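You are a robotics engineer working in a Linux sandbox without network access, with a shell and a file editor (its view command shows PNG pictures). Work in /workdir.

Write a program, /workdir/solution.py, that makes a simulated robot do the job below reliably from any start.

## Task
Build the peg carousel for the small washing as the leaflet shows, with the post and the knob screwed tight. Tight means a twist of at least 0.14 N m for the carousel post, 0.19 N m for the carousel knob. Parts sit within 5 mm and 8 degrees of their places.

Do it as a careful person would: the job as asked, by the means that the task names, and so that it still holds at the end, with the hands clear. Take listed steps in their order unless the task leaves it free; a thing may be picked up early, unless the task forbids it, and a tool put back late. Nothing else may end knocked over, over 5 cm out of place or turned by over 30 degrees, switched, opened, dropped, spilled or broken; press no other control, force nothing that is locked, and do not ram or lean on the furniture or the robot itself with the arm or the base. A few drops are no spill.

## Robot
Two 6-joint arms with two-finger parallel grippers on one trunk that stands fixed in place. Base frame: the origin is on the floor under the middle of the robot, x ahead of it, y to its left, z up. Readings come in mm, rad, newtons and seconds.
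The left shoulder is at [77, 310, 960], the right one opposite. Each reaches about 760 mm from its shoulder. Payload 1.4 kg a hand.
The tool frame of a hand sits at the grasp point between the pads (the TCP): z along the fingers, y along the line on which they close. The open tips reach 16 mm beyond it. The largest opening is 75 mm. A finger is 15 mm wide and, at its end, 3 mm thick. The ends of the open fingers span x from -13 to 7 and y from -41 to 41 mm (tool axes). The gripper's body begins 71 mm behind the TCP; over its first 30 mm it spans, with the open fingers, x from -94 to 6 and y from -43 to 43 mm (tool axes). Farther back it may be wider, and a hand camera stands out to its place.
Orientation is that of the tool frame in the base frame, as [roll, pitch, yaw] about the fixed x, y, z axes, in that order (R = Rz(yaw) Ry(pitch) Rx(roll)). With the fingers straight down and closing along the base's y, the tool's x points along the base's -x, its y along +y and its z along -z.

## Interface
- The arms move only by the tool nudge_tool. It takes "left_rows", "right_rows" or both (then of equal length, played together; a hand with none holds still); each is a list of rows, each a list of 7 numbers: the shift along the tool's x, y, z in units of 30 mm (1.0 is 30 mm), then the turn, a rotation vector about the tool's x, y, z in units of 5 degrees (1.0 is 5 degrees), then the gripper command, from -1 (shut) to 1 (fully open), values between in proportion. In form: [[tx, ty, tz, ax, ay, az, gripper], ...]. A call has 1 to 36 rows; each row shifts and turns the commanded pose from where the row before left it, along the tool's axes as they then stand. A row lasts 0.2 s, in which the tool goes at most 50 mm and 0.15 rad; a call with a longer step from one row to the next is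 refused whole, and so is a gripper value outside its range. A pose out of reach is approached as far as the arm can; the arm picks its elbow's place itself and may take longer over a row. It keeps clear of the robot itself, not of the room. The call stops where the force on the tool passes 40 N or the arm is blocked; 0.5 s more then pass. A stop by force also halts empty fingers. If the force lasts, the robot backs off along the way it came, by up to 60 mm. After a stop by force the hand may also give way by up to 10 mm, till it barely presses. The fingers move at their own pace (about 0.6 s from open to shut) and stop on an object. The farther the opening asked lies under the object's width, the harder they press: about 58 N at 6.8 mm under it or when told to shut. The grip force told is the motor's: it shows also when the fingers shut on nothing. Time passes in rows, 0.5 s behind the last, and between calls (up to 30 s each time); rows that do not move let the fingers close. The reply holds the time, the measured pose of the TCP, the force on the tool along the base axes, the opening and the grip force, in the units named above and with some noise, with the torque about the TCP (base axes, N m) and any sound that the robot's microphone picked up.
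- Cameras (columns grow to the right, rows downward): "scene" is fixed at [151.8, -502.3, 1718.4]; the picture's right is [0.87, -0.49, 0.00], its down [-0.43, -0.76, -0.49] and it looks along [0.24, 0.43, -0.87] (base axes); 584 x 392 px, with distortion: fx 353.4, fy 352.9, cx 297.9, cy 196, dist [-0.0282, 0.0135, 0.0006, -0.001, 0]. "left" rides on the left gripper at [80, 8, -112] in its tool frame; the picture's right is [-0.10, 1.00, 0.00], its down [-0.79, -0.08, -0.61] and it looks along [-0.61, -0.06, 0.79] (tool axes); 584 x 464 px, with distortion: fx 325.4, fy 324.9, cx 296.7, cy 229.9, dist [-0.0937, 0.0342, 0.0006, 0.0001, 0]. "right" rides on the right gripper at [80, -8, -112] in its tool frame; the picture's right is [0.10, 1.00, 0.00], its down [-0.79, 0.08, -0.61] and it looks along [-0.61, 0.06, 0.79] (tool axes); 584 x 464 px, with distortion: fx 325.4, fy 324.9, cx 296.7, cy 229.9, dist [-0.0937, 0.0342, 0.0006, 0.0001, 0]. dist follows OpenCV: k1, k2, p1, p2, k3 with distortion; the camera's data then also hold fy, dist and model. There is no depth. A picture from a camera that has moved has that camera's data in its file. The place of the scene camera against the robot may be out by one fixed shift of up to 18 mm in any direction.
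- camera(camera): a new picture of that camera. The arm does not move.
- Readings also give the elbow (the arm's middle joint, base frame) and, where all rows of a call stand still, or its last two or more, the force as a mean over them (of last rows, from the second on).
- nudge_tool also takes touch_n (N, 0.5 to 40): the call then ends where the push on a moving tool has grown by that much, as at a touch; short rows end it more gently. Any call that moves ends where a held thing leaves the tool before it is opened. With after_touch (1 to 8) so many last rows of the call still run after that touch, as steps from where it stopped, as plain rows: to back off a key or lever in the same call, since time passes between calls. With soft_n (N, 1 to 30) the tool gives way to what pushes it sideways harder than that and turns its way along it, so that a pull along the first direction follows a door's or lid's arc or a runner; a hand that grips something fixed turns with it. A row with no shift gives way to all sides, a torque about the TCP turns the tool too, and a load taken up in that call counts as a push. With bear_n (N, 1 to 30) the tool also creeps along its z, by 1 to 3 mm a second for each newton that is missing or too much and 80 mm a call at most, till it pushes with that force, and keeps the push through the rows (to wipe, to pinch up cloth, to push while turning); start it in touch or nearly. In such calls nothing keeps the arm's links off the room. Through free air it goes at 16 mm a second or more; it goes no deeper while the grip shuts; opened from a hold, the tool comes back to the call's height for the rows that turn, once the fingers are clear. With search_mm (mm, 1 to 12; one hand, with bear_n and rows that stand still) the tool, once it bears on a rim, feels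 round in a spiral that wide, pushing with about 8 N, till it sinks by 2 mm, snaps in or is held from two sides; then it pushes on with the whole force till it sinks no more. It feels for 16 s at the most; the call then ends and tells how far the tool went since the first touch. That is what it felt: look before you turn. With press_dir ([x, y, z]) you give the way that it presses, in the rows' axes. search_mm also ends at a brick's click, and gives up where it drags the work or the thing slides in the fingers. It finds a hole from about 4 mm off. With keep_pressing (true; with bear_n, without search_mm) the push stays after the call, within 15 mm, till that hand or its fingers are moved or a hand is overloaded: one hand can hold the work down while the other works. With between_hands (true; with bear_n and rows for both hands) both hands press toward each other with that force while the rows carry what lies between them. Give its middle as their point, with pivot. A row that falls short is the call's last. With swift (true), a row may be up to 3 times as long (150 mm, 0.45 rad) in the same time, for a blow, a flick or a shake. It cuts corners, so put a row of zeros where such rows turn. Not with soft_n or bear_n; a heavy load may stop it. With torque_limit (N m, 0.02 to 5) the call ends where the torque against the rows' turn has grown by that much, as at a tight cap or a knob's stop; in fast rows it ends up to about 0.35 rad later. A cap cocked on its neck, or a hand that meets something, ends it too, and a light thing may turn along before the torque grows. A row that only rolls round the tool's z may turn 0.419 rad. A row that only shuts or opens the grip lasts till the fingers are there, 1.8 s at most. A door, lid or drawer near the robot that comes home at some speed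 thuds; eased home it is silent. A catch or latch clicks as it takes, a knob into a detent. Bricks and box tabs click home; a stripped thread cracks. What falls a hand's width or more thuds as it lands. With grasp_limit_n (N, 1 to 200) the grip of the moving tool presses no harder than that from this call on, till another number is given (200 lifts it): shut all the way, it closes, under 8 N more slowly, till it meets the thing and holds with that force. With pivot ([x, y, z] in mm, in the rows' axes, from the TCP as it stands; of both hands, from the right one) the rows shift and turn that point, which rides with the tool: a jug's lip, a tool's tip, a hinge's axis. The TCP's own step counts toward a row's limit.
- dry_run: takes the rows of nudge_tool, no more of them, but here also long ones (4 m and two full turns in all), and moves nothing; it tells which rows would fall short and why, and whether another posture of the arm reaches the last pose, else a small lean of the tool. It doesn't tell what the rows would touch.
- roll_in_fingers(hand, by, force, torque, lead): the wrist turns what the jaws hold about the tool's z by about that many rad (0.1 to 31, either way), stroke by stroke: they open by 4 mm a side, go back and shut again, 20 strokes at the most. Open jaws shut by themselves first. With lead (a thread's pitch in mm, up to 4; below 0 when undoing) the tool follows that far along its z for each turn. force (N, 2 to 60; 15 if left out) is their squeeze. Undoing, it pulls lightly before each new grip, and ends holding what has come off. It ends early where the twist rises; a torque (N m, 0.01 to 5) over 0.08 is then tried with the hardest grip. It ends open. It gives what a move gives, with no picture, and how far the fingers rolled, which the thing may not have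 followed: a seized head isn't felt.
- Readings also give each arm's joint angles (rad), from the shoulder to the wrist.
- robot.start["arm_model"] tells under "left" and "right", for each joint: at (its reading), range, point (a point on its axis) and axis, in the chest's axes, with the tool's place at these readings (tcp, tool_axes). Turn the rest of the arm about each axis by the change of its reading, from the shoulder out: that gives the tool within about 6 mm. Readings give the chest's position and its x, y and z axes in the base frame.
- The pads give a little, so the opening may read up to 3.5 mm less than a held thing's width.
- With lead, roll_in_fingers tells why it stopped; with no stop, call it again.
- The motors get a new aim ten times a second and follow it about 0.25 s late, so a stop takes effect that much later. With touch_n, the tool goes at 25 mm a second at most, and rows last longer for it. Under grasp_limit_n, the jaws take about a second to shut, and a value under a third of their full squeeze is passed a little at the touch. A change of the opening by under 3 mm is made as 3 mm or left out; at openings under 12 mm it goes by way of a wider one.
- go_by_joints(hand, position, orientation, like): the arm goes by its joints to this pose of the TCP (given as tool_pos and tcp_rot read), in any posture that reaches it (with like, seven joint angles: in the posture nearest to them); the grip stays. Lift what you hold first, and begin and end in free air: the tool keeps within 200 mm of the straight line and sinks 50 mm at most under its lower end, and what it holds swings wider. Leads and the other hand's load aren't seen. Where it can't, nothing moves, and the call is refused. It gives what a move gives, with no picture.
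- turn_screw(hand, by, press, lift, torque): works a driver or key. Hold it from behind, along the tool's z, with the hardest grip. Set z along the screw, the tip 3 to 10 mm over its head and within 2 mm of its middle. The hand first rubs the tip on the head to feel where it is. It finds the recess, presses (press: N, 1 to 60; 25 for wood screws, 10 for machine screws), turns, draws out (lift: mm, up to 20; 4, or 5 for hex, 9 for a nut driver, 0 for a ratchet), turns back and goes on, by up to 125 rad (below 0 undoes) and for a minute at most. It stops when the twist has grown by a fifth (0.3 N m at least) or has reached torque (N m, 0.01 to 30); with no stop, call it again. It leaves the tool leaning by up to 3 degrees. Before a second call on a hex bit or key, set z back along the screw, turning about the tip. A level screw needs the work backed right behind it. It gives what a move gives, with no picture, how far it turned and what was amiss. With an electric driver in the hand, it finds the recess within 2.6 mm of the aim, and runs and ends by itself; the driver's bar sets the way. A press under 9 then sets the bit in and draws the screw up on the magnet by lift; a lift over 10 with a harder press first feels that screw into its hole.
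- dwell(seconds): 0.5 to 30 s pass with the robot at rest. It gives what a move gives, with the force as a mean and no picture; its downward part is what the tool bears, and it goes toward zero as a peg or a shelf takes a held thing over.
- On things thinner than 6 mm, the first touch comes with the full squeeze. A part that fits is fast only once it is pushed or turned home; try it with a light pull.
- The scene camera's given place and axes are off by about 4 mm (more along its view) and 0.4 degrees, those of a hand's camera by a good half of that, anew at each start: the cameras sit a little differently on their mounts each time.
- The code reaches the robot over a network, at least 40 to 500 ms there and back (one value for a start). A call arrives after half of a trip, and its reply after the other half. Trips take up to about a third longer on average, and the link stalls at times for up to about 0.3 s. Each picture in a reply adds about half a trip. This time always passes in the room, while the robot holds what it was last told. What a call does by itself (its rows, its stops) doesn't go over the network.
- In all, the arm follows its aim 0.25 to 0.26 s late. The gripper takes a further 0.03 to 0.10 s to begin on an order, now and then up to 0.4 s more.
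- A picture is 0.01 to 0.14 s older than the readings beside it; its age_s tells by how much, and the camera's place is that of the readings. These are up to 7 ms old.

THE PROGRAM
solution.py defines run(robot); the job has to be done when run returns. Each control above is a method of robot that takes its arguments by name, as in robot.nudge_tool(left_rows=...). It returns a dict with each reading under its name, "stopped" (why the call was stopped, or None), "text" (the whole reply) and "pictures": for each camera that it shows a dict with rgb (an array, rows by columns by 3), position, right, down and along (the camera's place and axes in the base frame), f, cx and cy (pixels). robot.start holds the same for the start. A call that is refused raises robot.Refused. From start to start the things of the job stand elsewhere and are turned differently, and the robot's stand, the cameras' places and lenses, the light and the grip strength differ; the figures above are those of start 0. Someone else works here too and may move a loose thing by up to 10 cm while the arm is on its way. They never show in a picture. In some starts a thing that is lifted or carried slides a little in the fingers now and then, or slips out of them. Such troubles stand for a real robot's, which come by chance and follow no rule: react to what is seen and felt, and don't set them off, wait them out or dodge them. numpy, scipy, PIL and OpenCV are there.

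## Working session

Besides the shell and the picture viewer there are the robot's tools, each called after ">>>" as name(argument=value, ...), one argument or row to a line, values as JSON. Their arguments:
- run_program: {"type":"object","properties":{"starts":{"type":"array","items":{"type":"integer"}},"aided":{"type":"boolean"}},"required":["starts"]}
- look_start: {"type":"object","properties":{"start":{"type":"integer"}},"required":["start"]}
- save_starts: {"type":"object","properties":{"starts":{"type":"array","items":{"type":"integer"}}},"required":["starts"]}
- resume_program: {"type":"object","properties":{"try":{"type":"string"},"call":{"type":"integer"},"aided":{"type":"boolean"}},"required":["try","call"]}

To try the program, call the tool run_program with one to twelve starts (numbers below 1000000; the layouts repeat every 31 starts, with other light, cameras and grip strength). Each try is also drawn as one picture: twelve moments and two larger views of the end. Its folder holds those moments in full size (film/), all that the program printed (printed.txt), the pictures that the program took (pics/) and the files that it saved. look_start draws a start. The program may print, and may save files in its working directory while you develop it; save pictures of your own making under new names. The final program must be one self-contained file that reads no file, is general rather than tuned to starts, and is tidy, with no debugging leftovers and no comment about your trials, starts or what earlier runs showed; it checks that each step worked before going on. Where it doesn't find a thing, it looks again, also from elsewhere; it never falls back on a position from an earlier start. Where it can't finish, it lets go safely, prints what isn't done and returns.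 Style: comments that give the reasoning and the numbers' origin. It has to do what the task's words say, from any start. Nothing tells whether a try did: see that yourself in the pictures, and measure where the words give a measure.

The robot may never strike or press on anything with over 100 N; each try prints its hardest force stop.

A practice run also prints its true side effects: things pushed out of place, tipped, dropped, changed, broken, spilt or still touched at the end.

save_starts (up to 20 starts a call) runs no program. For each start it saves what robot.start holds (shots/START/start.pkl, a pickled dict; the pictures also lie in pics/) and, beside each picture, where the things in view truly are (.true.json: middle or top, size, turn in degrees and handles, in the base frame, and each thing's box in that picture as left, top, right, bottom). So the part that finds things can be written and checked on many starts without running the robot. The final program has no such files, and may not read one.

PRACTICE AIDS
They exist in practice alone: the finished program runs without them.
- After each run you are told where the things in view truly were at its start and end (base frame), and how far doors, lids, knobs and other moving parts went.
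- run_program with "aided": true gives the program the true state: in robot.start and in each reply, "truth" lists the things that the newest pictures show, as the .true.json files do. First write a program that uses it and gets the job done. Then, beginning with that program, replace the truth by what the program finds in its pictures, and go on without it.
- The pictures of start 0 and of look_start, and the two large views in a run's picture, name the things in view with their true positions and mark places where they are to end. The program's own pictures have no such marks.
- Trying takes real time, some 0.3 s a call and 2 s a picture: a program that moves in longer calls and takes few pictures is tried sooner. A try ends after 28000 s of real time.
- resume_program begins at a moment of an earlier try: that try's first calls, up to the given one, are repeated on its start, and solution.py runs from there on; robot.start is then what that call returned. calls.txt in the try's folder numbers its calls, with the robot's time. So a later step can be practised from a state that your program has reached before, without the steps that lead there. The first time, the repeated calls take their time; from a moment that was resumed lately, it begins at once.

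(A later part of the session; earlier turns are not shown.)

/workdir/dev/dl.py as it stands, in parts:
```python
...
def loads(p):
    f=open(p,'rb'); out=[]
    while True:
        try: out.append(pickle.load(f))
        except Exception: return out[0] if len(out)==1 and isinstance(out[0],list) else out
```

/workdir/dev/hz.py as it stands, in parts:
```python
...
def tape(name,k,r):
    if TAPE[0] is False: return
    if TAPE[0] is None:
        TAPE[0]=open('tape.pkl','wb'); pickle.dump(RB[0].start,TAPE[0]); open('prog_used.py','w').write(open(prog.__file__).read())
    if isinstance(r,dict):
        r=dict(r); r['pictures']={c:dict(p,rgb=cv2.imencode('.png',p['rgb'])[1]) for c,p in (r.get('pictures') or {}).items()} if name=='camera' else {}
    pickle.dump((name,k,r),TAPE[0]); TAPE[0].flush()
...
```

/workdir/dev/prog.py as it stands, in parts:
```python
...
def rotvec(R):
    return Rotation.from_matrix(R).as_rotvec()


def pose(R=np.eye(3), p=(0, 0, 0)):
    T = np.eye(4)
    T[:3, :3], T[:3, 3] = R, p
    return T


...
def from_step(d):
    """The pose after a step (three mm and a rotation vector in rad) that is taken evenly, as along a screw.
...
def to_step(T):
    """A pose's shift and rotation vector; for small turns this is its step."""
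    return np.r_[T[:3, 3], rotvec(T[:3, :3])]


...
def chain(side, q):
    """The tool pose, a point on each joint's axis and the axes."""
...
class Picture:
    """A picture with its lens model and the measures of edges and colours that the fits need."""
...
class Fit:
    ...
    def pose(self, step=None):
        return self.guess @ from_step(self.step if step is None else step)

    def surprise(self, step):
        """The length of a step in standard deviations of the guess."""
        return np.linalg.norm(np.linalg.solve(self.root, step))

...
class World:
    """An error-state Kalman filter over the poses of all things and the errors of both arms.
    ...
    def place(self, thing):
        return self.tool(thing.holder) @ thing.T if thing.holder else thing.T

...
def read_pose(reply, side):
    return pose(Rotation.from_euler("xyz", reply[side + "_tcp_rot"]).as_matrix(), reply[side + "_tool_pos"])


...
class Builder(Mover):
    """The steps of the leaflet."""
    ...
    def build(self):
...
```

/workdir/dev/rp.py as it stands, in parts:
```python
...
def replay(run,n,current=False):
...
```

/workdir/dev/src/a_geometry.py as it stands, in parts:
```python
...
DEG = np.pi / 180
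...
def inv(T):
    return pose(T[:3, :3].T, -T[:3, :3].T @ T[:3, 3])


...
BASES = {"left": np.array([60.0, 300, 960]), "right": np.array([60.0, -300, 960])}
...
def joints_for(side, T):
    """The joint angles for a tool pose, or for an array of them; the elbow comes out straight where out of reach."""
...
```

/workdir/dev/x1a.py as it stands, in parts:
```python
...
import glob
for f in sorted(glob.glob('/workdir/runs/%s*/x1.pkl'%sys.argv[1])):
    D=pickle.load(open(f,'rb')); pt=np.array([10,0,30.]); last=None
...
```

```bash
cd /workdir/dev; cat > t11.py <<'EOF'
import sys; from rp import replay
import importlib.util,glob
run,kind,par,a0,a1=sys.argv[1],sys.argv[2],sys.argv[3],int(sys.argv[4]),int(sys.argv[5])
d=glob.glob('/workdir/runs/%s*'%run)[0]
M=replay(run,0); import hz; from hz import *
acc=World.accept
def rel(s):
    p=next((t for t in s.things if t.holder and t.kind==kind),None)
    if p is None: return None
    return (inv(s.one(par).T)@s.place(p))[:3,3]@s.one(par).T[:3,:3].T
def accept(s,f):
    a=rel(s)
    if a is None or not a0<RB[0].n<a1: return acc(s,f)
    acc(s,f); k=[k for k,v in SHAPES.items() if v is f.shape]
    print(RB[0].n,k,'rel',a.round(1),'->',rel(s).round(1),'step',deg(f.step),'sur %.1f'%f.surprise(f.step))
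World.accept=accept
fo=World.follow
def follow(s,side,q):
    a=rel(s); fo(s,side,q)
    if a is not None and a0<RB[0].n<a1 and np.abs(rel(s)-a).max()>0.05: print(RB[0].n,'follow',side,rel(s).round(1),'play',(s.errors[side][s.PLAY]/DEG).round(2))
World.follow=follow
M=hz.Builder(M.rig.robot); M.rig.robot.rb.limit=a1
try: M.build()
except BaseException as e: print(repr(e))
EOF
time python3 t11.py 033_start1 dish foot 55 75 2>&1 | tail -70 | cut -c1-170
```

```text
56 follow right [-1.8 -2.6 52.4] play [-0.  0.  0. -0.  0.  0.]
58 follow right [-2.5 -4.3 51.2] play [-0.  0.  0. -0.  0.  0.]
58 [] rel [-2.5 -4.3 51.2] -> [-2.5 -4.3 51.2] step [ 0.01 -0.01 -0.02 -0.02 -0.   -0.02] sur 0.5
58 ['dish'] rel [-2.5 -4.3 51.2] -> [-0.5 -6.3 49.1] step [ 0.06 -4.   -2.22  0.04  0.49 -0.1 ] sur 2.5
58 ['foot'] rel [-0.5 -6.3 49.1] -> [-1.7 -7.1 48.5] step [ 1.35  0.75  0.59 -0.02 -0.1   0.12] sur 1.3
58 ['arm tray'] rel [-1.7 -7.1 48.5] -> [-1.7 -7.2 48.4] step [-0.92 -0.74 -0.11 -0.11 -0.01  0.16] sur 1.7
58 ['arm'] rel [-1.7 -7.2 48.4] -> [-1.7 -7.2 48.4] step [ 0.09 -0.1  -0.04 -0.01  0.02  0.04] sur 0.6
58 ['arm'] rel [-1.7 -7.2 48.4] -> [-1.7 -7.2 48.5] step [ 0.    0.05 -0.06  0.    0.03  0.01] sur 0.3
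58 ['arm'] rel [-1.7 -7.2 48.5] -> [-1.7 -7.2 48.5] step [ 0.08  0.06  0.14  0.05 -0.02 -0.02] sur 0.8
58 ['arm'] rel [-1.7 -7.2 48.5] -> [-1.7 -7.2 48.5] step [-0.    0.    0.06  0.01 -0.02 -0.01] sur 0.3
58 ['arm'] rel [-1.7 -7.2 48.5] -> [-1.7 -7.2 48.5] step [ 0.06  0.02  0.03  0.   -0.03 -0.01] sur 0.5
58 ['dish'] rel [-1.7 -7.2 48.5] -> [-2.1 -6.6 48.7] step [0.81 0.85 0.36 0.32 0.02 0.26] sur 1.9
58 ['foot'] rel [-2.1 -6.6 48.7] -> [-2.6 -5.4 49.2] step [ 0.4  -1.38 -0.57 -0.08  0.06 -0.14] sur 1.6
58 ['arm'] rel [-2.6 -5.4 49.2] -> [-2.6 -5.4 49.3] step [ 0.01 -0.26 -0.55 -0.03 -0.08  0.04] sur 0.8
58 ['arm tray'] rel [-2.6 -5.4 49.3] -> [-2.6 -5.3 49.3] step [ 0.42  0.71 -0.41  0.04 -0.03 -0.07] sur 2.7
59 follow right [-4.4 -2.2 38.5] play [-0.02  0.05  0.05 -0.02 -0.05 -0.02]
60 follow right [ 1.1 -3.6 25.8] play [-0.01  0.04  0.04 -0.01 -0.04 -0.01]
61 follow right [ 0.9 -1.5 26. ] play [-0.01  0.04  0.04 -0.01 -0.04 -0.01]
63 follow right [ 0.  -2.7 24.9] play [-0.01  0.04  0.04 -0.01 -0.04 -0.01]
63 [] rel [ 0.  -2.7 24.9] -> [ 0.  -2.7 24.9] step [ 0.01 -0.01 -0.02 -0.01 -0.   -0.02] sur 0.4
63 ['dish'] rel [ 0.  -2.7 24.9] -> [-0.5 -3.3 23.8] step [-0.68  0.45 -1.22 -0.25  0.29  0.07] sur 2.0
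63 ['foot'] rel [-0.5 -3.3 23.8] -> [-1.  -3.5 23.6] step [ 0.63  0.08  0.21 -0.01 -0.04  0.05] sur 1.1
63 ['arm tray'] rel [-1.  -3.5 23.6] -> [-1.  -3.4 23.6] step [-0.16 -0.36 -0.21 -0.06 -0.03  0.06] sur 1.0
63 ['arm'] rel [-1.  -3.4 23.6] -> [-1.  -3.4 23.6] step [ 0.04  0.02 -0.02 -0.02  0.01  0.02] sur 0.3
63 ['arm'] rel [-1.  -3.4 23.6] -> [-1.  -3.4 23.6] step [ 0.01  0.05 -0.03 -0.01  0.01  0.01] sur 0.3
63 ['arm'] rel [-1.  -3.4 23.6] -> [-1.  -3.4 23.6] step [ 0.03  0.03  0.07  0.03 -0.01  0.  ] sur 0.5
63 ['arm'] rel [-1.  -3.4 23.6] -> [-1.  -3.4 23.6] step [ 0.01  0.    0.04  0.01 -0.02 -0.01] sur 0.3
63 ['arm'] rel [-1.  -3.4 23.6] -> [-1.  -3.4 23.6] step [ 0.02  0.01  0.03  0.   -0.02 -0.01] sur 0.3
63 ['dish'] rel [-1.  -3.4 23.6] -> [-0.8 -3.5 23.7] step [-0.07 -0.17  0.54 -0.18 -0.34  0.15] sur 3.4
63 ['foot'] rel [-0.8 -3.5 23.7] -> [-1.  -2.8 24.1] step [ 0.12 -0.79 -0.37 -0.06  0.05 -0.08] sur 1.3
63 ['arm'] rel [-1.  -2.8 24.1] -> [-1.  -2.8 24.1] step [-0.19 -0.72 -0.44 -0.01 -0.07  0.14] sur 1.0
63 ['arm'] rel [-1.  -2.8 24.1] -> [-1.  -2.8 24.1] step [-0.08 -0.13 -0.08 -0.04 -0.03 -0.04] sur 0.9
63 ['arm tray'] rel [-1.  -2.8 24.1] -> [-1.  -2.8 24.1] step [ 0.18  0.35 -0.18  0.05 -0.01 -0.03] sur 1.8
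64 follow right [-3.7  3.7 39.6] play [ 0.05  0.08  0.07  0.01 -0.06  0.02]
65 follow right [-0.9 -3.5 26.4] play [ 0.04  0.06  0.05  0.   -0.04  0.02]
66 follow right [-1.4 -0.8 26.1] play [ 0.04  0.06  0.05  0.   -0.04  0.01]
67 follow right [-2.2 -2.1 25.1] play [ 0.04  0.05  0.05  0.   -0.04  0.01]
67 ['dish'] rel [-2.2 -2.1 25.1] -> [-2.2 -2.1 25.1] step [-0.01  0.04  0.03  0.05 -0.1  -0.05] sur 1.1
67 ['foot'] rel [-2.2 -2.1 25.1] -> [-2.9 -2.5 24.3] step [ 0.76  0.49  0.84  0.1  -0.07 -0.01] sur 0.9
67 ['arm'] rel [-2.9 -2.5 24.3] -> [-2.9 -2.5 24.2] step [ 0.01  0.09  0.16 -0.01  0.04 -0.02] sur 0.3
67 ['arm'] rel [-2.9 -2.5 24.2] -> [-2.9 -2.5 24.3] step [-0.05 -0.07 -0.11 -0.05  0.01  0.  ] sur 0.8
67 ['arm tray'] rel [-2.9 -2.5 24.3] -> [-2.9 -2.5 24.3] step [ 0.11  0.23 -0.12  0.02 -0.01 -0.03] sur 1.4
68 follow right [-1.9  5.1 39.9] play [ 0.06  0.06  0.08  0.03 -0.02  0.01]
69 follow right [-0.1 -2.4 26.3] play [ 0.05  0.05  0.06  0.02 -0.02  0.01]
70 follow right [-0.6  0.8 26. ] play [ 0.04  0.05  0.06  0.02 -0.02  0.01]
71 follow right [-1.4 -0.6 25. ] play [ 0.04  0.05  0.06  0.02 -0.02  0.01]
71 ['dish'] rel [-1.4 -0.6 25. ] -> [-1.4 -0.6 24.9] step [ 0.04  0.08 -0.13  0.11  0.02  0.01] sur 1.2
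71 ['foot'] rel [-1.4 -0.6 24.9] -> [-2.  -0.7 24. ] step [ 0.56  0.13  0.94  0.1  -0.05 -0.07] sur 1.0
71 ['arm'] rel [-2.  -0.7 24. ] -> [-2.  -0.7 24. ] step [-0.03 -0.08  0.08 -0.    0.02  0.02] sur 0.2
71 ['arm'] rel [-2.  -0.7 24. ] -> [-2.  -0.7 24. ] step [-0.04 -0.05 -0.1  -0.05  0.01  0.  ] sur 0.7
71 ['arm tray'] rel [-2.  -0.7 24. ] -> [-2.  -0.7 24. ] step [ 0.08  0.17 -0.05  0.   -0.   -0.02] sur 1.0
72 follow right [-1.8  5.3 41.7] play [ 0.06  0.07  0.07  0.02 -0.01  0.02]
73 follow right [-0.7 -3.5 26.3] play [ 0.05  0.06  0.06  0.01 -0.01  0.02]
74 follow right [-0.6 -0.9 26.7] play [ 0.04  0.06  0.05  0.01 -0.01  0.02]
fitting the dish: the dish can't be lined up
Stop()
real	0m45.108s
user	0m51.492s
sys	0m0.599s
```

```bash
cd /workdir/dev; cat > t15.py <<'EOF'
import sys,glob; import hz; from hz import *
for run in sys.argv[1:]:
    d=glob.glob('/workdir/runs/%s*'%run)[0]; T=hz.loads(d+'/tape.pkl'); st=T[0]
    mounts={s: inv(read_pose(st, s)) @ Picture(st["pictures"][s]).given for s in BASES}
    out={s:[] for s in BASES}
    last=None
    for i,(nm,k,r) in enumerate(T[1:],1):
        if isinstance(r,str): continue
        if nm=='camera':
            if last is None: continue
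            s=k['camera']; p=r['pictures'][s]; P=Picture(dict(p,rgb=np.zeros((464,584,3),np.uint8)))
            e=to_step(inv(read_pose(last[1],s))@P.given@inv(mounts[s]))
            out[s].append((i,last[0]=='dwell',*deg(e)))
            keys=[x for x in r if x not in('pictures','truth')]
        else: last=(nm,r)
    print(run,keys)
    for s in BASES:
        o=np.array(out[s],float); o=o[o[:,1]>0][:,2:]
        if len(o): print(' ',s,len(o),'mean',o.mean(0).round(2),'sd',o.std(0).round(2)); 
        print('   mount',mounts[s][:3,3].round(2),(rotvec(mounts[s][:3,:3])/DEG).round(2))
EOF
python3 t15.py 033_start1 033_start0 033_start4 033_start9 033_start13 033_start20
```

```text
033_start1 ['stopped', 'text', 'taken']
  left 133 mean [ 0.33  0.41  0.1  -0.1  -0.13 -0.04] sd [0.36 0.69 0.24 0.07 0.11 0.04]
   mount [  78.74    7.9  -111.71] [-28.24 -31.4   91.75]
  right 67 mean [ 0.37  1.01 -0.12 -0.21  0.03  0.01] sd [0.44 0.38 0.22 0.05 0.04 0.05]
   mount [  79.33   -8.74 -113.17] [-30.37 -27.77  81.03]
033_start0 ['stopped', 'text', 'taken']
  left 138 mean [-0.12 -0.33  0.17 -0.06  0.03 -0.02] sd [0.38 0.48 0.2  0.05 0.04 0.04]
   mount [  80.14    8.34 -111.87] [-28.44 -31.44  91.76]
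  right 52 mean [-0.47 -1.04  0.67  0.03 -0.01 -0.03] sd [0.13 0.36 0.19 0.05 0.03 0.03]
   mount [  78.83   -6.83 -112.53] [-30.59 -27.72  81.1 ]
033_start4 ['stopped', 'text', 'taken']
  left 103 mean [ 0.57 -0.45 -0.13 -0.01 -0.1   0.04] sd [0.54 0.34 0.2  0.07 0.09 0.04]
   mount [  79.08    8.57 -111.53] [-28.32 -31.36  91.78]
  right 66 mean [ 0.89 -0.26  0.42 -0.13  0.07  0.06] sd [0.68 0.15 0.33 0.06 0.04 0.04]
   mount [  78.73   -8.51 -113.01] [-30.48 -27.77  81.08]
033_start9 ['stopped', 'text', 'taken']
  left 177 mean [ 0.48 -0.56 -0.15 -0.09 -0.02  0.01] sd [0.65 0.39 0.2  0.05 0.03 0.03]
   mount [  79.26    8.98 -111.4 ] [-28.37 -31.45  91.79]
  right 53 mean [ 0.2  -1.04  0.75  0.07  0.02 -0.06] sd [0.28 0.19 0.29 0.04 0.04 0.02]
   mount [  78.35   -7.86 -112.96] [-30.58 -27.77  81.16]
033_start13 ['stopped', 'text', 'taken']
  left 98 mean [ 0.25 -0.19 -0.42 -0.05  0.03 -0.03] sd [0.26 0.42 0.23 0.04 0.04 0.03]
   mount [  80.04    8.56 -111.37] [-28.41 -31.46  91.74]
  right 52 mean [-0.88 -1.33  1.29  0.01  0.06  0.04] sd [0.19 0.35 0.22 0.05 0.04 0.03]
   mount [  79.16   -7.06 -113.05] [-30.6  -27.72  81.05]
033_start20 ['stopped', 'text', 'taken']
  left 108 mean [-0.22 -0.45 -0.14  0.05  0.05  0.02] sd [0.24 0.36 0.25 0.05 0.05 0.04]
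   mount [  80.46    7.78 -111.51] [-28.49 -31.27  91.74]
  right 59 mean [-1.22 -1.08  0.65 -0.05 -0.15  0.06] sd [0.19 0.32 0.17 0.05 0.04 0.03]
   mount [  79.2    -6.65 -112.68] [-30.54 -27.62  81.08]
```

```bash
cd /workdir/dev; cat > t16.py <<'EOF'
import sys,glob; import hz; from hz import *
run,s=sys.argv[1:3]
d=glob.glob('/workdir/runs/%s*'%run)[0]; T=hz.loads(d+'/tape.pkl'); st=T[0]
mounts={s: inv(read_pose(st, s)) @ Picture(st["pictures"][s]).given for s in BASES}
last=None; rows=[]
for i,(nm,k,r) in enumerate(T[1:],1):
    if isinstance(r,str): continue
    if nm=='camera':
        if last is None or k['camera']!=s or last[0]!='dwell': continue
        p=r['pictures'][s]; P=Picture(dict(p,rgb=np.zeros((464,584,3),np.uint8)))
        A=read_pose(last[1],s); C=P.given@inv(mounts[s])
        q=np.array(last[1][s+'_joint angles']); 
        rows.append((i,last[1]['time_s'],A,C,q))
    else: last=(nm,r)
print(T[i][2].get('text','')[:300] if not isinstance(T[i][2],str) else '')
print(st[s+'_joint angles'], (joints_for(s,read_pose(st,s))).round(3))
for i,t,A,C,q in rows[::int(sys.argv[3])]:
    print(i,'%.0f'%t,A[:3,3].round(0),'cam-read',(C[:3,3]-A[:3,3]).round(2),(rotvec(C[:3,:3]@A[:3,:3].T)/DEG).round(2),'q',q)
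EOF
python3 t16.py 033_start1 left 4 | cut -c1-200; sed -n 60,200p src/a_geometry.py
```

```text
time_s: 2088.9
left_tool_pos: [274.6, 457.1, 1018.7]
left_tcp_rot: [-3.112, 0.257, -2.531]
left_contact_force: [-0.9, 0.1, -0.4]
left_ft_torque: [-0.02, 0.01, -0.01]
left_opening: 74.9
left_grasp_force: 0.0
left_joint angles: [-0.651, -0.08, 0.0, 1.735, 1.232, 1.532, -0.038]
left_elbow: [59.0, 298.9
[-0.525, 0.089, 0.0, 1.696, 1.365, 1.578, -0.515] [ 0.53  0.09  1.7   1.36  0.01 -0.51]
29 92 [475. 139. 815.] cam-read [0.24 0.15 0.19] [ 0.01 -0.09 -0.03] q [ 0.38  0.99  0.    1.01  1.13  1.56 -0.13]
157 316 [ 196.  176. 1007.] cam-read [ 0.15  0.13 -0.84] [-0.02 -0.06  0.13] q [ 1.06 -0.65  0.    2.22  1.16  2.13  0.92]
261 573 [ 383.  172. 1024.] cam-read [ 0.07  0.12 -0.27] [-0.   -0.11  0.1 ] q [ 0.39 -0.01  0.    1.7   0.94  1.62  0.14]
305 646 [334. 225. 992.] cam-read [ 0.85  0.18 -0.08] [-0.04 -0.11  0.06] q [ 0.3   0.05  0.    1.71  1.22  1.51 -0.45]
328 676 [335. 224. 992.] cam-read [ 0.36  0.39 -0.03] [-0.14 -0.12  0.02] q [ 0.29  0.06  0.    1.7   1.23  1.49 -0.46]
358 719 [421. 528. 801.] cam-read [ 0.36 -0.14 -0.3 ] [-0.04 -0.03  0.08] q [-0.55  0.72  0.    1.56  0.67  1.46 -0.52]
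396 781 [306. 452. 814.] cam-read [ 0.69 -0.86 -0.34] [-0.04  0.22  0.12] q [-0.6   0.27  0.    2.2   0.57  1.71  0.98]
437 853 [317. 150. 994.] cam-read [ 0.17 -0.28 -0.13] [0.03 0.02 0.05] q [0.47 0.1  0.   1.65 1.27 1.64 0.74]
475 906 [319. 147. 994.] cam-read [ 0.28 -0.34 -0.14] [0.   0.02 0.03] q [0.47 0.12 0.   1.63 1.28 1.66 0.81]
513 965 [319. 144. 994.] cam-read [ 0.01 -0.35 -0.33] [0.03 0.03 0.06] q [0.48 0.12 0.   1.63 1.29 1.66 0.88]
558 1036 [394. 245. 992.] cam-read [ 1.03  0.28 -0.07] [-0.23 -0.11 -0.01] q [ 0.28  0.27  0.    1.46  1.4   1.55 -1.37]
581 1066 [397. 244. 992.] cam-read [1.04 0.34 0.33] [-0.23 -0.02  0.09] q [ 0.28  0.27  0.    1.47  1.38  1.55 -1.41]
612 1109 [399. 244. 992.] cam-read [1.2  0.05 0.08] [-0.19 -0.04  0.06] q [ 0.28  0.27  0.    1.46  1.39  1.55 -1.44]
651 1168 [407. 243. 992.] cam-read [ 0.94  0.17 -0.01] [-0.22 -0.06  0.05] q [ 0.28  0.28  0.    1.45  1.38  1.55 -1.54]
681 1213 [407. 241. 992.] cam-read [1.29 0.3  0.08] [-0.29 -0.03 -0.02] q [ 0.28  0.27  0.    1.46  1.38  1.54 -1.57]
704 1242 [412. 240. 992.] cam-read [1.05 0.14 0.04] [-0.24 -0.1   0.04] q [ 0.28  0.28  0.    1.45  1.38  1.55 -1.62]
728 1278 [414. 240. 993.] cam-read [1.18 0.28 0.09] [-0.34 -0.07  0.02] q [ 0.28  0.29  0.    1.44  1.39  1.54 -1.65]
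751 1307 [417. 238. 992.] cam-read [1.19 0.07 0.32] [-0.31 -0.03 -0.01] q [ 0.28  0.3   0.    1.43  1.39  1.55 -1.69]
782 1351 [420. 238. 992.] cam-read [ 0.88 -0.13 -0.1 ] [-0.31 -0.05  0.08] q [ 0.28  0.3   0.    1.42  1.39  1.54 -1.72]
806 1388 [425. 235. 992.] cam-read [1.26 0.15 0.19] [-0.31  0.02  0.06] q [ 0.28  0.31  0.    1.42  1.39  1.54 -1.8 ]
836 1433 [426. 234. 992.] cam-read [1.25 0.03 0.02] [-0.35 -0.07 -0.01] q [ 0.28  0.3   0.    1.42  1.39  1.54 -1.85]
859 1463 [428. 233. 992.] cam-read [1.09 0.11 0.18] [-0.35 -0.01  0.07] q [ 0.28  0.3   0.    1.42  1.38  1.53 -1.87]
890 1507 [432. 230. 992.] cam-read [ 1.03 -0.05  0.25] [-0.27 -0.06  0.02] q [ 0.28  0.31  0.    1.41  1.38  1.53 -1.93]
914 1542 [433. 230. 992.] cam-read [1.03 0.25 0.01] [-0.21  0.02  0.05] q [ 0.28  0.32  0.    1.4   1.39  1.53 -1.94]
954 1619 [342. 114. 996.] cam-read [ 0.14 -0.9  -0.06] [0.   0.08 0.08] q [0.43 0.26 0.   1.47 1.39 1.52 1.34]
977 1649 [344. 113. 995.] cam-read [-0.11 -0.85 -0.22] [ 0.03  0.11 -0.02] q [0.43 0.27 0.   1.46 1.4  1.52 1.37]
1001 1685 [346. 112. 996.] cam-read [ 0.27 -0.68 -0.55] [0.07 0.05 0.08] q [0.43 0.28 0.   1.45 1.4  1.53 1.39]
1024 1716 [348. 110. 996.] cam-read [ 0.3  -0.67 -0.21] [0.12 0.07 0.01] q [0.43 0.28 0.   1.45 1.4  1.52 1.42]
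1055 1763 [352. 108. 995.] cam-read [ 0.15 -0.59  0.01] [0.06 0.12 0.06] q [0.44 0.29 0.   1.43 1.41 1.53 1.48]
1093 1825 [352. 106. 995.] cam-read [ 0.33 -0.86  0.11] [ 0.05  0.07 -0.01] q [0.44 0.29 0.   1.43 1.41 1.53 1.52]
1139 1900 [439.  92. 996.] cam-read [ 0.64  0.51 -0.13] [-0.13 -0.14  0.11] q [ 0.48  0.52  0.    1.11  1.22  1.4  -0.45]
1170 1944 [440.  92. 996.] cam-read [0.73 0.18 0.05] [-0.13 -0.14  0.06] q [ 0.48  0.5   0.    1.13  1.19  1.41 -0.45]
1201 1991 [444.  93. 998.] cam-read [ 0.5   0.14 -0.22] [-0.11 -0.14  0.15] q [ 0.48  0.49  0.    1.14  1.17  1.42 -0.42]
1245 2063 [523. 430. 824.] cam-read [1.08 0.48 0.19] [-0.23 -0.07  0.03] q [-0.31  1.    0.    0.95  1.29  1.21 -1.9 ]
def apply(T, points):
    return np.asarray(points, float) @ T[:3, :3].T + T[:3, 3]


def moved(T, shift):
    return pose(T[:3, :3], T[:3, 3] + shift)


def raised(T, height):
    return moved(T, UP * height)


def skew(v):
    return np.array([[0, -v[2], v[1]], [v[2], 0, -v[0]], [-v[1], v[0], 0]])


def from_step(d):
    """The pose after a step (three mm and a rotation vector in rad) that is taken evenly, as along a screw.

    Parts that turn about one axis thus stay on their circles, however far the filter turns them.
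    """
    K, a = skew(d[3:]), np.linalg.norm(d[3:]) + 1e-4
    return pose(rot(d[3:]), d[:3] + K @ ((1 - np.cos(a)) / a ** 2 * d[:3] + (a - np.sin(a)) / a ** 3 * K @ d[:3]))


def to_step(T):
    """A pose's shift and rotation vector; for small turns this is its step."""
    return np.r_[T[:3, 3], rotvec(T[:3, :3])]


def adjoint(T):
    """Turns a small step in the frame T into the same step in the frame around it."""
    A = np.zeros((6, 6))
    A[:3, :3] = A[3:, 3:] = T[:3, :3]
    A[:3, 3:] = skew(T[:3, 3]) @ T[:3, :3]
    return A


def spread(mm, degrees):
    """The covariance of a step, from its standard deviations along and about the three axes."""
    return np.diag(np.r_[np.ones(3) * mm, np.ones(3) * DEG * degrees] ** 2)


def wrap(angle, period=360):
    return (angle + period / 2) % period - period / 2


def bearing(v):
    return np.arctan2(v[1], v[0]) / DEG


def yaw_of(T):
    return bearing(T[:3, 0])


def tilt_of(T):
    return np.arccos(np.clip(T[2, 2], -1, 1)) / DEG


def apart(A, B):
    """The level distance of two poses."""
    return float(np.hypot(*(A[:2, 3] - B[:2, 3])))


def upright(T):
    return at(*T[:3, 3], yaw_of(T))


def pointing(heading, pitch=0, lean=0):
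    """A tool that points down with its camera looking along heading, pitched ahead and leant aside."""
    return turn(z=heading) @ turn(y=-pitch) @ turn(x=lean) @ pose(np.diag([-1.0, 1, -1]))


def between(A, B, mm=30, degrees=6):
    """The poses on the straight way from A to B, without A."""
    shift, spin = B[:3, 3] - A[:3, 3], rotvec(A[:3, :3].T @ B[:3, :3])
    n = int(max(1, np.ceil(np.linalg.norm(shift) / mm), np.ceil(np.linalg.norm(spin) / DEG / degrees)))
    return [pose(A[:3, :3] @ rot(spin * i / n), A[:3, 3] + shift * i / n) for i in range(1, n + 1)]


# -------------------------------------------------------------------------------- kinematics
# The lengths and ranges are those of robot.start["arm_model"], the same for both arms. The joints
# are counted here as heading, shoulder, elbow, wrist pitch, wrist yaw and roll, in rad.

BASES = {"left": np.array([60.0, 300, 960]), "right": np.array([60.0, -300, 960])}
SHOULDER_OUT, UPPER_ARM, FOREARM, WRIST_LINK, ELBOW_ZERO = 20.0, 264.0, 252.24, 74.0, 0.2401
WRIST_TO_TCP = np.array([44.0, 0, 166.3])
JOINT_LOW = np.array([-2.5, -1.52, 0.49, -1.52, -1.52, -2.04])  # the elbow is not driven straighter than 0.49
JOINT_HIGH = np.array([2.5, 2.04, 3.03, 1.52, 1.52, 2.04])


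def joints_for(side, T):
    """The joint angles for a tool pose, or for an array of them; the elbow comes out straight where out of reach."""
    wx, wy, wz = np.moveaxis(T[..., :3, 3] - T[..., :3, :3] @ WRIST_TO_TCP - BASES[side], -1, 0)
    heading = np.arctan2(wy, wx)
    c, s = np.cos(heading)[..., None], np.sin(heading)[..., None]
    # The tool's three axes along the arm's plane, across it and upward.
    out, across, up = c * T[..., 0, :3] + s * T[..., 1, :3], c * T[..., 1, :3] - s * T[..., 0, :3], T[..., 2, :3]
    link = np.arctan2(out[..., 2], up[..., 2]) % (2 * np.pi)
    r, z = np.hypot(wx, wy) - SHOULDER_OUT - WRIST_LINK * np.sin(link), wz - WRIST_LINK * np.cos(link)
    bend = np.arccos(np.clip((r * r + z * z - UPPER_ARM ** 2 - FOREARM ** 2) / (2 * UPPER_ARM * FOREARM), -1, 1))
    shoulder = np.arctan2(r, z) - np.arctan2(FOREARM * np.sin(bend), UPPER_ARM + FOREARM * np.cos(bend))
    yaw_axis = np.cos(link)[..., None] * out - np.sin(link)[..., None] * up
    return np.stack([heading, shoulder, bend + ELBOW_ZERO, link - shoulder - bend - ELBOW_ZERO,
                     np.arcsin(np.clip(across[..., 2], -1, 1)), np.arctan2(yaw_axis[..., 1], yaw_axis[..., 0])], -1)


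def chain(side, q):
    """The tool pose, a point on each joint's axis and the axes."""
    c, s = np.cos(q[0]), np.sin(q[0])
    out, left = np.array([c, s, 0]), np.array([-s, c, 0])
    link = q[1] + q[2] + q[3]

    def along(angle):
        return np.sin(angle) * out + np.cos(angle) * UP

    shoulder = BASES[side] + SHOULDER_OUT * out
    elbow = shoulder + UPPER_ARM * along(q[1])
    pitch = elbow + FOREARM * along(q[1] + q[2] - ELBOW_ZERO)
    wrist = pitch + WRIST_LINK * along(link)
    yaw_axis = along(link + np.pi / 2)
    z = np.cos(q[4]) * along(link) + np.sin(q[4]) * left
    y = np.cos(q[4]) * left - np.sin(q[4]) * along(link)
    c, s = np.cos(q[5]), np.sin(q[5])
    R = np.array([c * yaw_axis - s * y, c * y + s * yaw_axis, z]).T
    return (pose(R, wrist + R @ WRIST_TO_TCP), np.array([BASES[side], shoulder, elbow, pitch, wrist, wrist]),
            np.array([UP, left, left, left, -yaw_axis, -z]))


def joint_room(q):
    """How far (rad) the joint nearest to its end is from it; below 0 the pose can't be reached."""
    return np.minimum(q - JOINT_LOW, JOINT_HIGH - q).min(-1)


def weight_torques(T, points, axes):
    """The joints' torques (N m) from rough link masses (kg); the filter scales them to the sag."""
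    centres = np.array([(points[1] + points[2]) / 2, (points[2] + points[3]) / 2, (points[3] + points[4]) / 2,
                        points[4], apply(T, (-35, 0, -85))])
    carried = np.triu(np.ones((6, 6)))[:, 1:] * [1.2, 1.0, 0.45, 0.35, 0.7]
    lever = carried @ centres - carried.sum(1)[:, None] * points
    return 9.81e-3 * (lever[:, 0] * axes[:, 1] - lever[:, 1] * axes[:, 0])
```

```bash
cd /workdir/dev; cat > t17.py <<'EOF'
import sys,glob; import hz; from hz import *
from scipy.optimize import least_squares
for run in sys.argv[1:]:
  d=glob.glob('/workdir/runs/%s*'%run)[0]; T=hz.loads(d+'/tape.pkl'); st=T[0]
  for s in BASES:
    M0=inv(read_pose(st, s)) @ Picture(st["pictures"][s]).given
    last=None; rows=[(read_pose(st,s),Picture(st["pictures"][s]).given,st[s+'_joint angles'])]; mv=False
    for i,(nm,k,r) in enumerate(T[1:],1):
        if isinstance(r,str): continue
        if nm=='camera':
            if last is None or k['camera']!=s or (last[0]!='dwell' and mv): continue
            p=r['pictures'][s]; P=Picture(dict(p,rgb=np.zeros((464,584,3),np.uint8)))
            rows.append((read_pose(last[1],s),P.given,last[1][s+'_joint angles']))
        else: last=(nm,r); mv=(s+'_rows' in k) or k.get('hand')==s
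    def res(x):
        o=[]
        for A,C,q in rows:
            B=pose(rot(x[9:12]*DEG)@A[:3,:3],A[:3,3]+x[6:9]); e=to_step(inv(B@M0@from_step(x[:6]*[1,1,1,DEG,DEG,DEG]))@C); o.append(e*[1,1,1,3/DEG,3/DEG,3/DEG])
        return np.ravel(o)
    r=least_squares(res,np.zeros(12),loss='soft_l1',f_scale=0.3); x=r.x; Mm=M0@from_step(x[:6]*[1,1,1,DEG,DEG,DEG])
    print(run,s,len(rows),'mount',Mm[:3,3].round(2),(rotvec(Mm[:3,:3])/DEG).round(2),'bias',x[6:].round(2),'sd',(r.fun.reshape(-1,6).std(0)/[1,1,1,3,3,3]).round(2))
    # against joints
    D=[]
    for A,C,q in rows:
        qq=np.array([-q[0],q[1],q[3],q[4],q[5]-np.pi/2,q[6]]); F=chain(s,qq)[0]; Cc=C@inv(Mm)
        D.append(np.r_[A[:3,3]-F[:3,3],rotvec(A[:3,:3]@F[:3,:3].T)/DEG,Cc[:3,3]-F[:3,3],rotvec(Cc[:3,:3]@F[:3,:3].T)/DEG])
    D=np.array(D); print('     read-FK',D.mean(0)[:6].round(2),D.std(0)[:6].round(2),'cam-FK',D.mean(0)[6:].round(2),D.std(0)[6:].round(2))
EOF
python3 t17.py 033_start1 033_start0 033_start4 033_start9 033_start13 | cut -c1-220
```

```text
033_start1 left 147 mount [  79.51    7.76 -111.93] [-28.45 -31.36  91.73] bias [ 0.82 -0.28 -0.36 -0.1   0.03 -0.02] sd [0.18 0.21 0.16 0.04 0.04 0.04]
     read-FK [ 0.02  0.02  0.    0.   -0.    0.  ] [0.21 0.24 0.29 0.06 0.06 0.06] cam-FK [ 0.82 -0.28 -0.37 -0.11  0.04 -0.02] [0.19 0.24 0.33 0.04 0.06 0.05]
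033_start1 right 130 mount [  79.66   -7.64 -111.83] [-30.53 -27.72  81.13] bias [ 0.01 -1.16  0.98 -0.1   0.03  0.05] sd [0.17 0.15 0.17 0.03 0.04 0.02]
     read-FK [  0.01 633.69   0.05   7.89   0.     2.14] [  0.28 193.25   0.36  28.13   0.08 138.52] cam-FK [  0.02 632.53   1.03   7.84   0.02   2.2 ] [  0.29 193.23   0.37  28.1    0.12 138.53]
033_start0 left 150 mount [  79.49    7.89 -112.01] [-28.43 -31.39  91.81] bias [-0.47  0.49 -0.37  0.01 -0.03  0.07] sd [0.19 0.19 0.15 0.04 0.04 0.04]
     read-FK [-0.01 -0.    0.   -0.    0.01  0.  ] [0.25 0.24 0.26 0.05 0.07 0.07] cam-FK [-0.47  0.49 -0.37  0.   -0.02  0.07] [0.25 0.23 0.25 0.04 0.06 0.05]
033_start0 right 109 mount [  79.25   -7.96 -112.28] [-30.58 -27.71  81.06] bias [ 0.44  0.87  0.42  0.01 -0.   -0.02] sd [0.19 0.16 0.18 0.03 0.05 0.03]
     read-FK [  0.01 627.74  -0.03   6.53   0.   123.27] [  0.26 175.02   0.34   1.56   0.08  39.71] cam-FK [  0.44 628.61   0.38   6.53  -0.01 123.25] [  0.22 175.     0.34   1.56   0.06  39.72]
033_start4 left 122 mount [  79.51    7.65 -112.06] [-28.44 -31.36  91.74] bias [ 0.43  0.62 -0.51 -0.05  0.09 -0.1 ] sd [0.19 0.19 0.17 0.04 0.04 0.03]
     read-FK [ 0.03 -0.01 -0.01  0.   -0.    0.01] [0.23 0.27 0.26 0.06 0.06 0.06] cam-FK [ 0.43  0.6  -0.52 -0.05  0.09 -0.1 ] [0.23 0.27 0.3  0.05 0.06 0.05]
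033_start4 right 106 mount [  79.59   -7.85 -111.86] [-30.56 -27.72  81.15] bias [ 0.89 -0.69  0.93 -0.07  0.06 -0.03] sd [0.18 0.18 0.14 0.04 0.05 0.03]
     read-FK [  0.1  603.34   0.08  19.79  -0.02  45.66] [  0.27 180.16   0.29  30.77   0.08 136.41] cam-FK [  1.   602.65   1.    19.78   0.03  45.62] [  0.3  180.16   0.32  30.7    0.11 136.42]
033_start9 left 197 mount [  79.5     7.7  -111.93] [-28.45 -31.37  91.78] bias [ 0.2   0.88 -0.4  -0.01 -0.03 -0.05] sd [0.18 0.19 0.16 0.03 0.04 0.03]
     read-FK [-0.03 -0.01  0.01 -0.01  0.    0.  ] [0.23 0.22 0.27 0.05 0.07 0.06] cam-FK [ 0.17  0.87 -0.38 -0.01 -0.03 -0.05] [0.23 0.23 0.28 0.04 0.06 0.04]
033_start9 right 136 mount [  79.37   -7.9  -112.05] [-30.58 -27.72  81.08] bias [ 1.24 -0.02  0.82 -0.   -0.01 -0.07] sd [0.18 0.16 0.18 0.04 0.05 0.02]
     read-FK [ -0.02 837.41   0.     2.49  -0.    38.91] [  0.3  100.24   0.35   3.53   0.09 135.18] cam-FK [  1.21 837.39   0.83   2.48  -0.01  38.84] [  0.3  100.27   0.35   3.55   0.06 135.18]
033_start13 left 109 mount [  79.51    7.88 -111.9 ] [-28.44 -31.4   91.79] bias [-0.6   0.68 -0.38 -0.03  0.03  0.04] sd [0.19 0.19 0.14 0.04 0.04 0.03]
     read-FK [ 0.   -0.02  0.02 -0.   -0.01 -0.  ] [0.23 0.23 0.27 0.05 0.07 0.06] cam-FK [-0.59  0.66 -0.35 -0.04  0.02  0.04] [0.22 0.22 0.27 0.04 0.06 0.05]
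033_start13 right 98 mount [  79.73   -7.75 -111.71] [-30.59 -27.72  81.1 ] bias [ 0.88  0.75  1.16 -0.05  0.   -0.  ] sd [0.2  0.18 0.14 0.04 0.04 0.02]
     read-FK [  0.   764.69   0.05  -2.29   0.01  19.61] [  0.32 172.99   0.37   2.61   0.08 144.77] cam-FK [  0.88 765.45   1.21  -2.31   0.02  19.61] [  0.29 172.99   0.39   2.6    0.1  144.78]
```

```bash
cd /workdir/dev; cat mock.py; sed -n 1,58p src/a_geometry.py; grep -n "mounts\|\.given" src/*.py dl.py hz.py
```

```text
"""ideal robot, perception stubbed: finds exceptions and planning dead ends"""
import sys, time, traceback, os
os.environ['OMP_NUM_THREADS']='1'; os.environ['OPENBLAS_NUM_THREADS']='1'
from dl import *
class Refused(Exception): pass
class Mock:
    Refused=Refused
    def __init__(s,n,out):
        s.start=shot(n); s.r=dict(s.start); s.cmd={h:read_pose(s.start,h) for h in BASES}; s.op={h:75. for h in BASES}; s.q={h:joints_for(h,s.cmd[h]) for h in BASES}; s.t=0; s.M=None; s.out=out; s.n=0; s.worst=[]; s.hint=0; s.pics=0; s.tm={}
    def log(s,*a): print('[%d %.0fs]'%(s.n,s.t),*[np.round(x,2) if isinstance(x,(np.ndarray,float)) else x for x in a],file=s.out,flush=True)
    def spend(s,dt):
        s.t+=dt; f=sys._getframe(2); names=[]
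        while f: names.append(f.f_code.co_name); f=f.f_back
        k=next((n for n in names if n in('park','witness','watch','travel','arrive','set_opening','stroke','slide','shoot','glide','settle') and not (n=='travel' and {'park','witness','watch'}&set(names)) and not (n=='glide' and {'slide','stroke'}&set(names))),'other'); s.tm[k]=s.tm.get(k,0)+dt
    def reply(s,stopped=None,extra=None):
        r=dict(s.r,stopped=stopped,time_s=s.t); s.n+=1
        for h in BASES:
            T=s.act(h); r[h+'_tool_pos']=T[:3,3].tolist(); r[h+'_tcp_rot']=Rotation.from_matrix(T[:3,:3]).as_euler('xyz').tolist(); r[h+'_opening']=s.op[h]
        for h in BASES: r[h+'_ft_torque']=[0,0,.05+(min(max(s.M.turned[s.kind]-(1650 if s.kind=='post' else 2150),0)*.01,.3) if s.kind else 0)]
        if extra: r[extra]=''
        return r
    def act(s,h):
        q=joints_for(h,s.cmd[h]); s.q[h]=np.clip(s.q[h],q-Hand.LAG,q+Hand.LAG); return chain(h,s.q[h])[0]
    def check(s,h,T):
        M=s.M; hand=M.hands[h]; q=joints_for(h,T)
        if joint_room(joints_for(h,s.cmd[h]))<-.004: s.log('OUT OF RANGE',h,q); s.worst.append((-99,s.n,'range'))
        f=sys._getframe(2); names=[]
        while f: names.append(f.f_code.co_name); f=f.f_back
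        g=s.room.clearance(q,s.local); return g,[n for n in names if n not in('call','send','<module>','one','build','<lambda>','glide')]
    def nudge_tool(s,**k):
        h='left' if 'left_rows' in k else 'right'; rows=np.array(k[h+'_rows']); assert len(rows)<=36; hand=s.M.hands[h]
        want=(rows[-1,6]+1)*37.5; stopped=None
        if want<1 and s.op[h]>s.hint+2: s.op[h]=s.hint-1; s.spend(.6)
        elif want>=1: s.op[h]=want
        s.room=Room(hand,s.M.world.all(s.kind) if s.kind else (),()); s.local=cached(hand_balls,round(max(s.op[h],s.hint+4 if want<1 else 0))); gs=[]; oth=hand.other.balls(s.M.world.joints[hand.other.side]); og=99
        for i,row in enumerate(rows):
            d=np.r_[row[:3]*30,row[3:6]*5*DEG]
            if np.linalg.norm(d[:3])>50 or np.linalg.norm(d[3:])>.15: raise Refused('long row')
            s.cmd[h]=s.cmd[h]@pose(rot(d[3:]),d[:3]); s.spend(max(.2,np.linalg.norm(d[:3])/25 if 'touch_n' in k else 0)); gs.append(s.check(h,s.act(h)))
            me=hand.balls(joints_for(h,s.cmd[h])); og=min(og,(cdist(me[:,:3],oth[:,:3])-me[:,3:]-oth[:,3]).min())
        g,names=min(gs,key=lambda x:x[0])
        if g<-1.5 and not hand.held or g<-3: s.log('TIGHT %.1f'%g,names); s.worst.append((round(float(g),1),s.n,'/'.join(names[:3])))
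        if og<30: s.log('NEAR OTHER %.0f'%og,names); s.worst.append((round(og),s.n,'other '+'/'.join(names[:3])))
        s.spend(.8); return s.reply(stopped)
    def go_by_joints(s,hand,position,orientation,like):
        s.cmd[hand]=pose(Rotation.from_euler('xyz',orientation).as_matrix(),position); s.spend(1.3); return s.reply()
    def dwell(s,seconds): s.spend(seconds+.2); return s.reply()
    def camera(s,camera):
        d=dict(s.start['pictures'][camera]); T=s.act(camera)@s.M.world.mounts[camera]
        d.update(position=T[:3,3],right=T[:3,0],down=T[:3,1],along=T[:3,2]); s.spend(.9); s.pics+=1
        return dict(s.reply(),pictures={camera:d})
def see(s,picture,side,openings,focus=(),most=8):
    for t in s.things:
        t.sight=None
        if t in focus or t.holder or t.kind in UNMISTAKABLE:
            T=s.in_camera(side,t)[0]
            n=len(seen_edges(picture,t.shape,T,s.bodies(side,openings,[t]))[0])
            if n>=12 and np.linalg.norm(T[:3,3])<(600 if t.kind in UNMISTAKABLE else 470): t.sight=True; t.doubted=False
            t.n=n
    RB[0].log('look',side,' '.join('%s:%d'%(t.kind,t.n) for t in focus))
World.see=see
def why(hand,q,local):
    W=hand.world; r=Room(hand); out={}; B=r.bodies; O=r.other
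    r.bodies=[]; out['other']=r.clearance(q,local); r.other=O[:len(Room.TRUNK)]; out['trunk/table']=r.clearance(q,local)
    for t,b in zip([t for t in W.things if t.holder!=hand.side],B):
        r.bodies=[b]; k=t.kind+'*'*t.fitted; out[k]=min(out.get(k,99),r.clearance(q,local))
    return ' '.join('%s %.0f'%kv for kv in sorted(out.items(),key=lambda kv:kv[1])[:2])
_tr=Hand.travel
def travel(s,T,opening=None):
    try: _tr(s,T,opening)
    except NoWay:
        l=s.outline(max(opening or 0,s.reading('opening'))); RB[0].log('NOWAY',sys._getframe(1).f_code.co_name,s.side,'reach' if not s.reaches(T,0) else '',s.tool()[:3,3].round(),'[',why(s,s.world.joints[s.side],l),'] ->',T[:3,3].round(),'[',why(s,s.joints(T),l),']'); raise
Hand.travel=travel
RB=[None]
def one(n,seedn=0):
    out=open('/tmp/mock/%d.txt'%n,'w'); rb=RB[0]=Mock(n,out); prog.note=rb.log; rb.kind=None
    M=rb.M=Builder(rb); W=M.world; rs=np.random.default_rng(n+100*seedn); t0=time.process_time(); troubles=[]
    prog.print=lambda *a:troubles.append(a[0])
    for h in BASES: W.errors[h][:9]=rs.normal(size=9)*W.PRIOR[:9]*.7
    def survey():
        seed(W,shot_truth(n)); M.fence(); W.charted=TABLE_Z
    M.survey=survey
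    g0=M.grip
    def grip(hand,thing,grasp):
        rb.hint=grasp.width; g0(hand,thing,grasp)
        if thing.kind!='foot': thing.T=from_step(rs.normal(size=6)*[.7,.1,.7,.4*DEG,1.5*DEG,.4*DEG])@thing.T
    M.grip=grip
    s0=M.screw
    def screw(kind):
        rb.hint=ROUND_GRIPS[kind][0]; rb.kind=kind; s0(kind); rb.kind=None
    M.screw=screw
    try: M.build(); M.finish()
    except Exception: rb.log(traceback.format_exc()); troubles.append('EXC '+traceback.format_exc().split('\n')[-2])
    w={}
    for g,c,k in rb.worst: w.setdefault(k,[]).append((g,c))
    print(n,'%.0fs robot %.0fs cpu %d pics'%(rb.t,time.process_time()-t0,rb.pics),[(t[:60],troubles.count(t)) for t in dict.fromkeys(troubles) if 'built' not in t and 'tight at' not in t],{k:(len(v),min(v)) for k,v in w.items()},flush=True)
    rb.log({k:round(v) for k,v in rb.tm.items()})
    return M
if __name__=='__main__':
    os.makedirs('/tmp/mock',exist_ok=True)
    for a in sys.argv[1:]: one(int(a),int(os.environ.get('SEED',0)))
"""Builds the peg carousel in the leaflet's order: dish, post, hub, arms, clamp disc, knob, pegs.

The fits leave 0.5 to 0.8 mm a side, while the hands lie some millimetres and degrees from where
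they are read. So the edges of the parts' known shapes are fitted to every picture of the hand
cameras, and one Kalman filter holds the places of all parts together with the errors of both arms.
Lengths are in mm; angles are in degrees where a name or a comment doesn't say rad.
"""
import contextlib
import copy
import itertools

import cv2
import numpy as np
from scipy.sparse.csgraph import dijkstra
from scipy.spatial import ConvexHull
from scipy.spatial.distance import cdist
from scipy.spatial.transform import Rotation


class Trouble(Exception):
    """A step did not work out."""


class NoWay(Trouble):
    """A pose can't be reached by a clear way; nothing has moved."""


# ------------------------------------------------------------------------------------- poses

UP = np.array([0.0, 0.0, 1.0])
DEG = np.pi / 180


def rot(v):
    return cv2.Rodrigues(np.array(v, float))[0]


def rotvec(R):
    return Rotation.from_matrix(R).as_rotvec()


def pose(R=np.eye(3), p=(0, 0, 0)):
    T = np.eye(4)
    T[:3, :3], T[:3, 3] = R, p
    return T


def at(x=0, y=0, z=0, yaw=0):
    return pose(rot(UP * yaw * DEG), (x, y, z))


def turn(x=0, y=0, z=0):
    return pose(rot(np.array([x, y, z]) * DEG))


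def inv(T):
    return pose(T[:3, :3].T, -T[:3, :3].T @ T[:3, 3])

src/c_picture.py:14:        self.given = pose(u @ v, data["position"])
src/c_picture.py:15:        self.pose = self.given
src/d_world.py:41:    def __init__(self, mounts, joints):
src/d_world.py:42:        self.mounts, self.joints = mounts, dict(joints)
src/d_world.py:103:        return self.mounts[side] @ from_step(self.errors[side][self.SEAT])
src/f_hands.py:277:        mounts = {s: inv(read_pose(self.reply, s)) @ Picture(self.reply["pictures"][s]).given for s in BASES}
src/f_hands.py:278:        self.world = World(mounts, {s: joints_for(s, read_pose(self.reply, s)) for s in BASES})
src/f_hands.py:292:        self.world.follow(hand.side, joints_for(hand.side, picture.given @ inv(self.world.mounts[hand.side])))
```

```bash
cd /workdir/dev; cat > t18.py <<'EOF'
import glob,pickle; from dl import *
for s in BASES:
    o=[]
    for f in glob.glob('/workdir/shots/*/start.pkl'):
        st=pickle.load(open(f,'rb')); o.append(inv(read_pose(st,s))@Picture(st['pictures'][s]).given)
    p=np.array([T[:3,3] for T in o]); R=Rotation.from_matrix([T[:3,:3] for T in o]); m=R.mean()
    print(s,len(o),p.mean(0).round(2),p.std(0).round(2),(m.as_rotvec()/DEG).round(2),((m.inv()*R).as_rotvec()/DEG).std(0).round(2)); print(m.as_matrix().T.round(4))
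for s,rv in (('left',(-28.44,-31.38,91.77)),('right',(-30.57,-27.72,81.10))):
    R=rot(np.array(rv)*DEG); print(s,Rotation.from_matrix(R).as_euler('ZYZ',degrees=True).round(2))
EOF
python3 t18.py
```

```text
left 31 [  79.61    7.8  -111.6 ] [0.53 0.57 0.17] [-28.42 -31.39  91.78] [0.04 0.07 0.06]
[[-0.1   1.    0.  ]
 [-0.79 -0.08 -0.61]
 [-0.61 -0.06  0.79]]
right 31 [  79.52   -7.68 -112.77] [0.69 0.75 0.2 ] [-30.54 -27.72  81.1 ] [0.05 0.07 0.06]
[[ 0.1   1.    0.  ]
 [-0.79  0.08 -0.61]
 [-0.61  0.06  0.79]]
left [-174.39   37.75  -90.01]
right [174.4   37.74 -90.  ]
```

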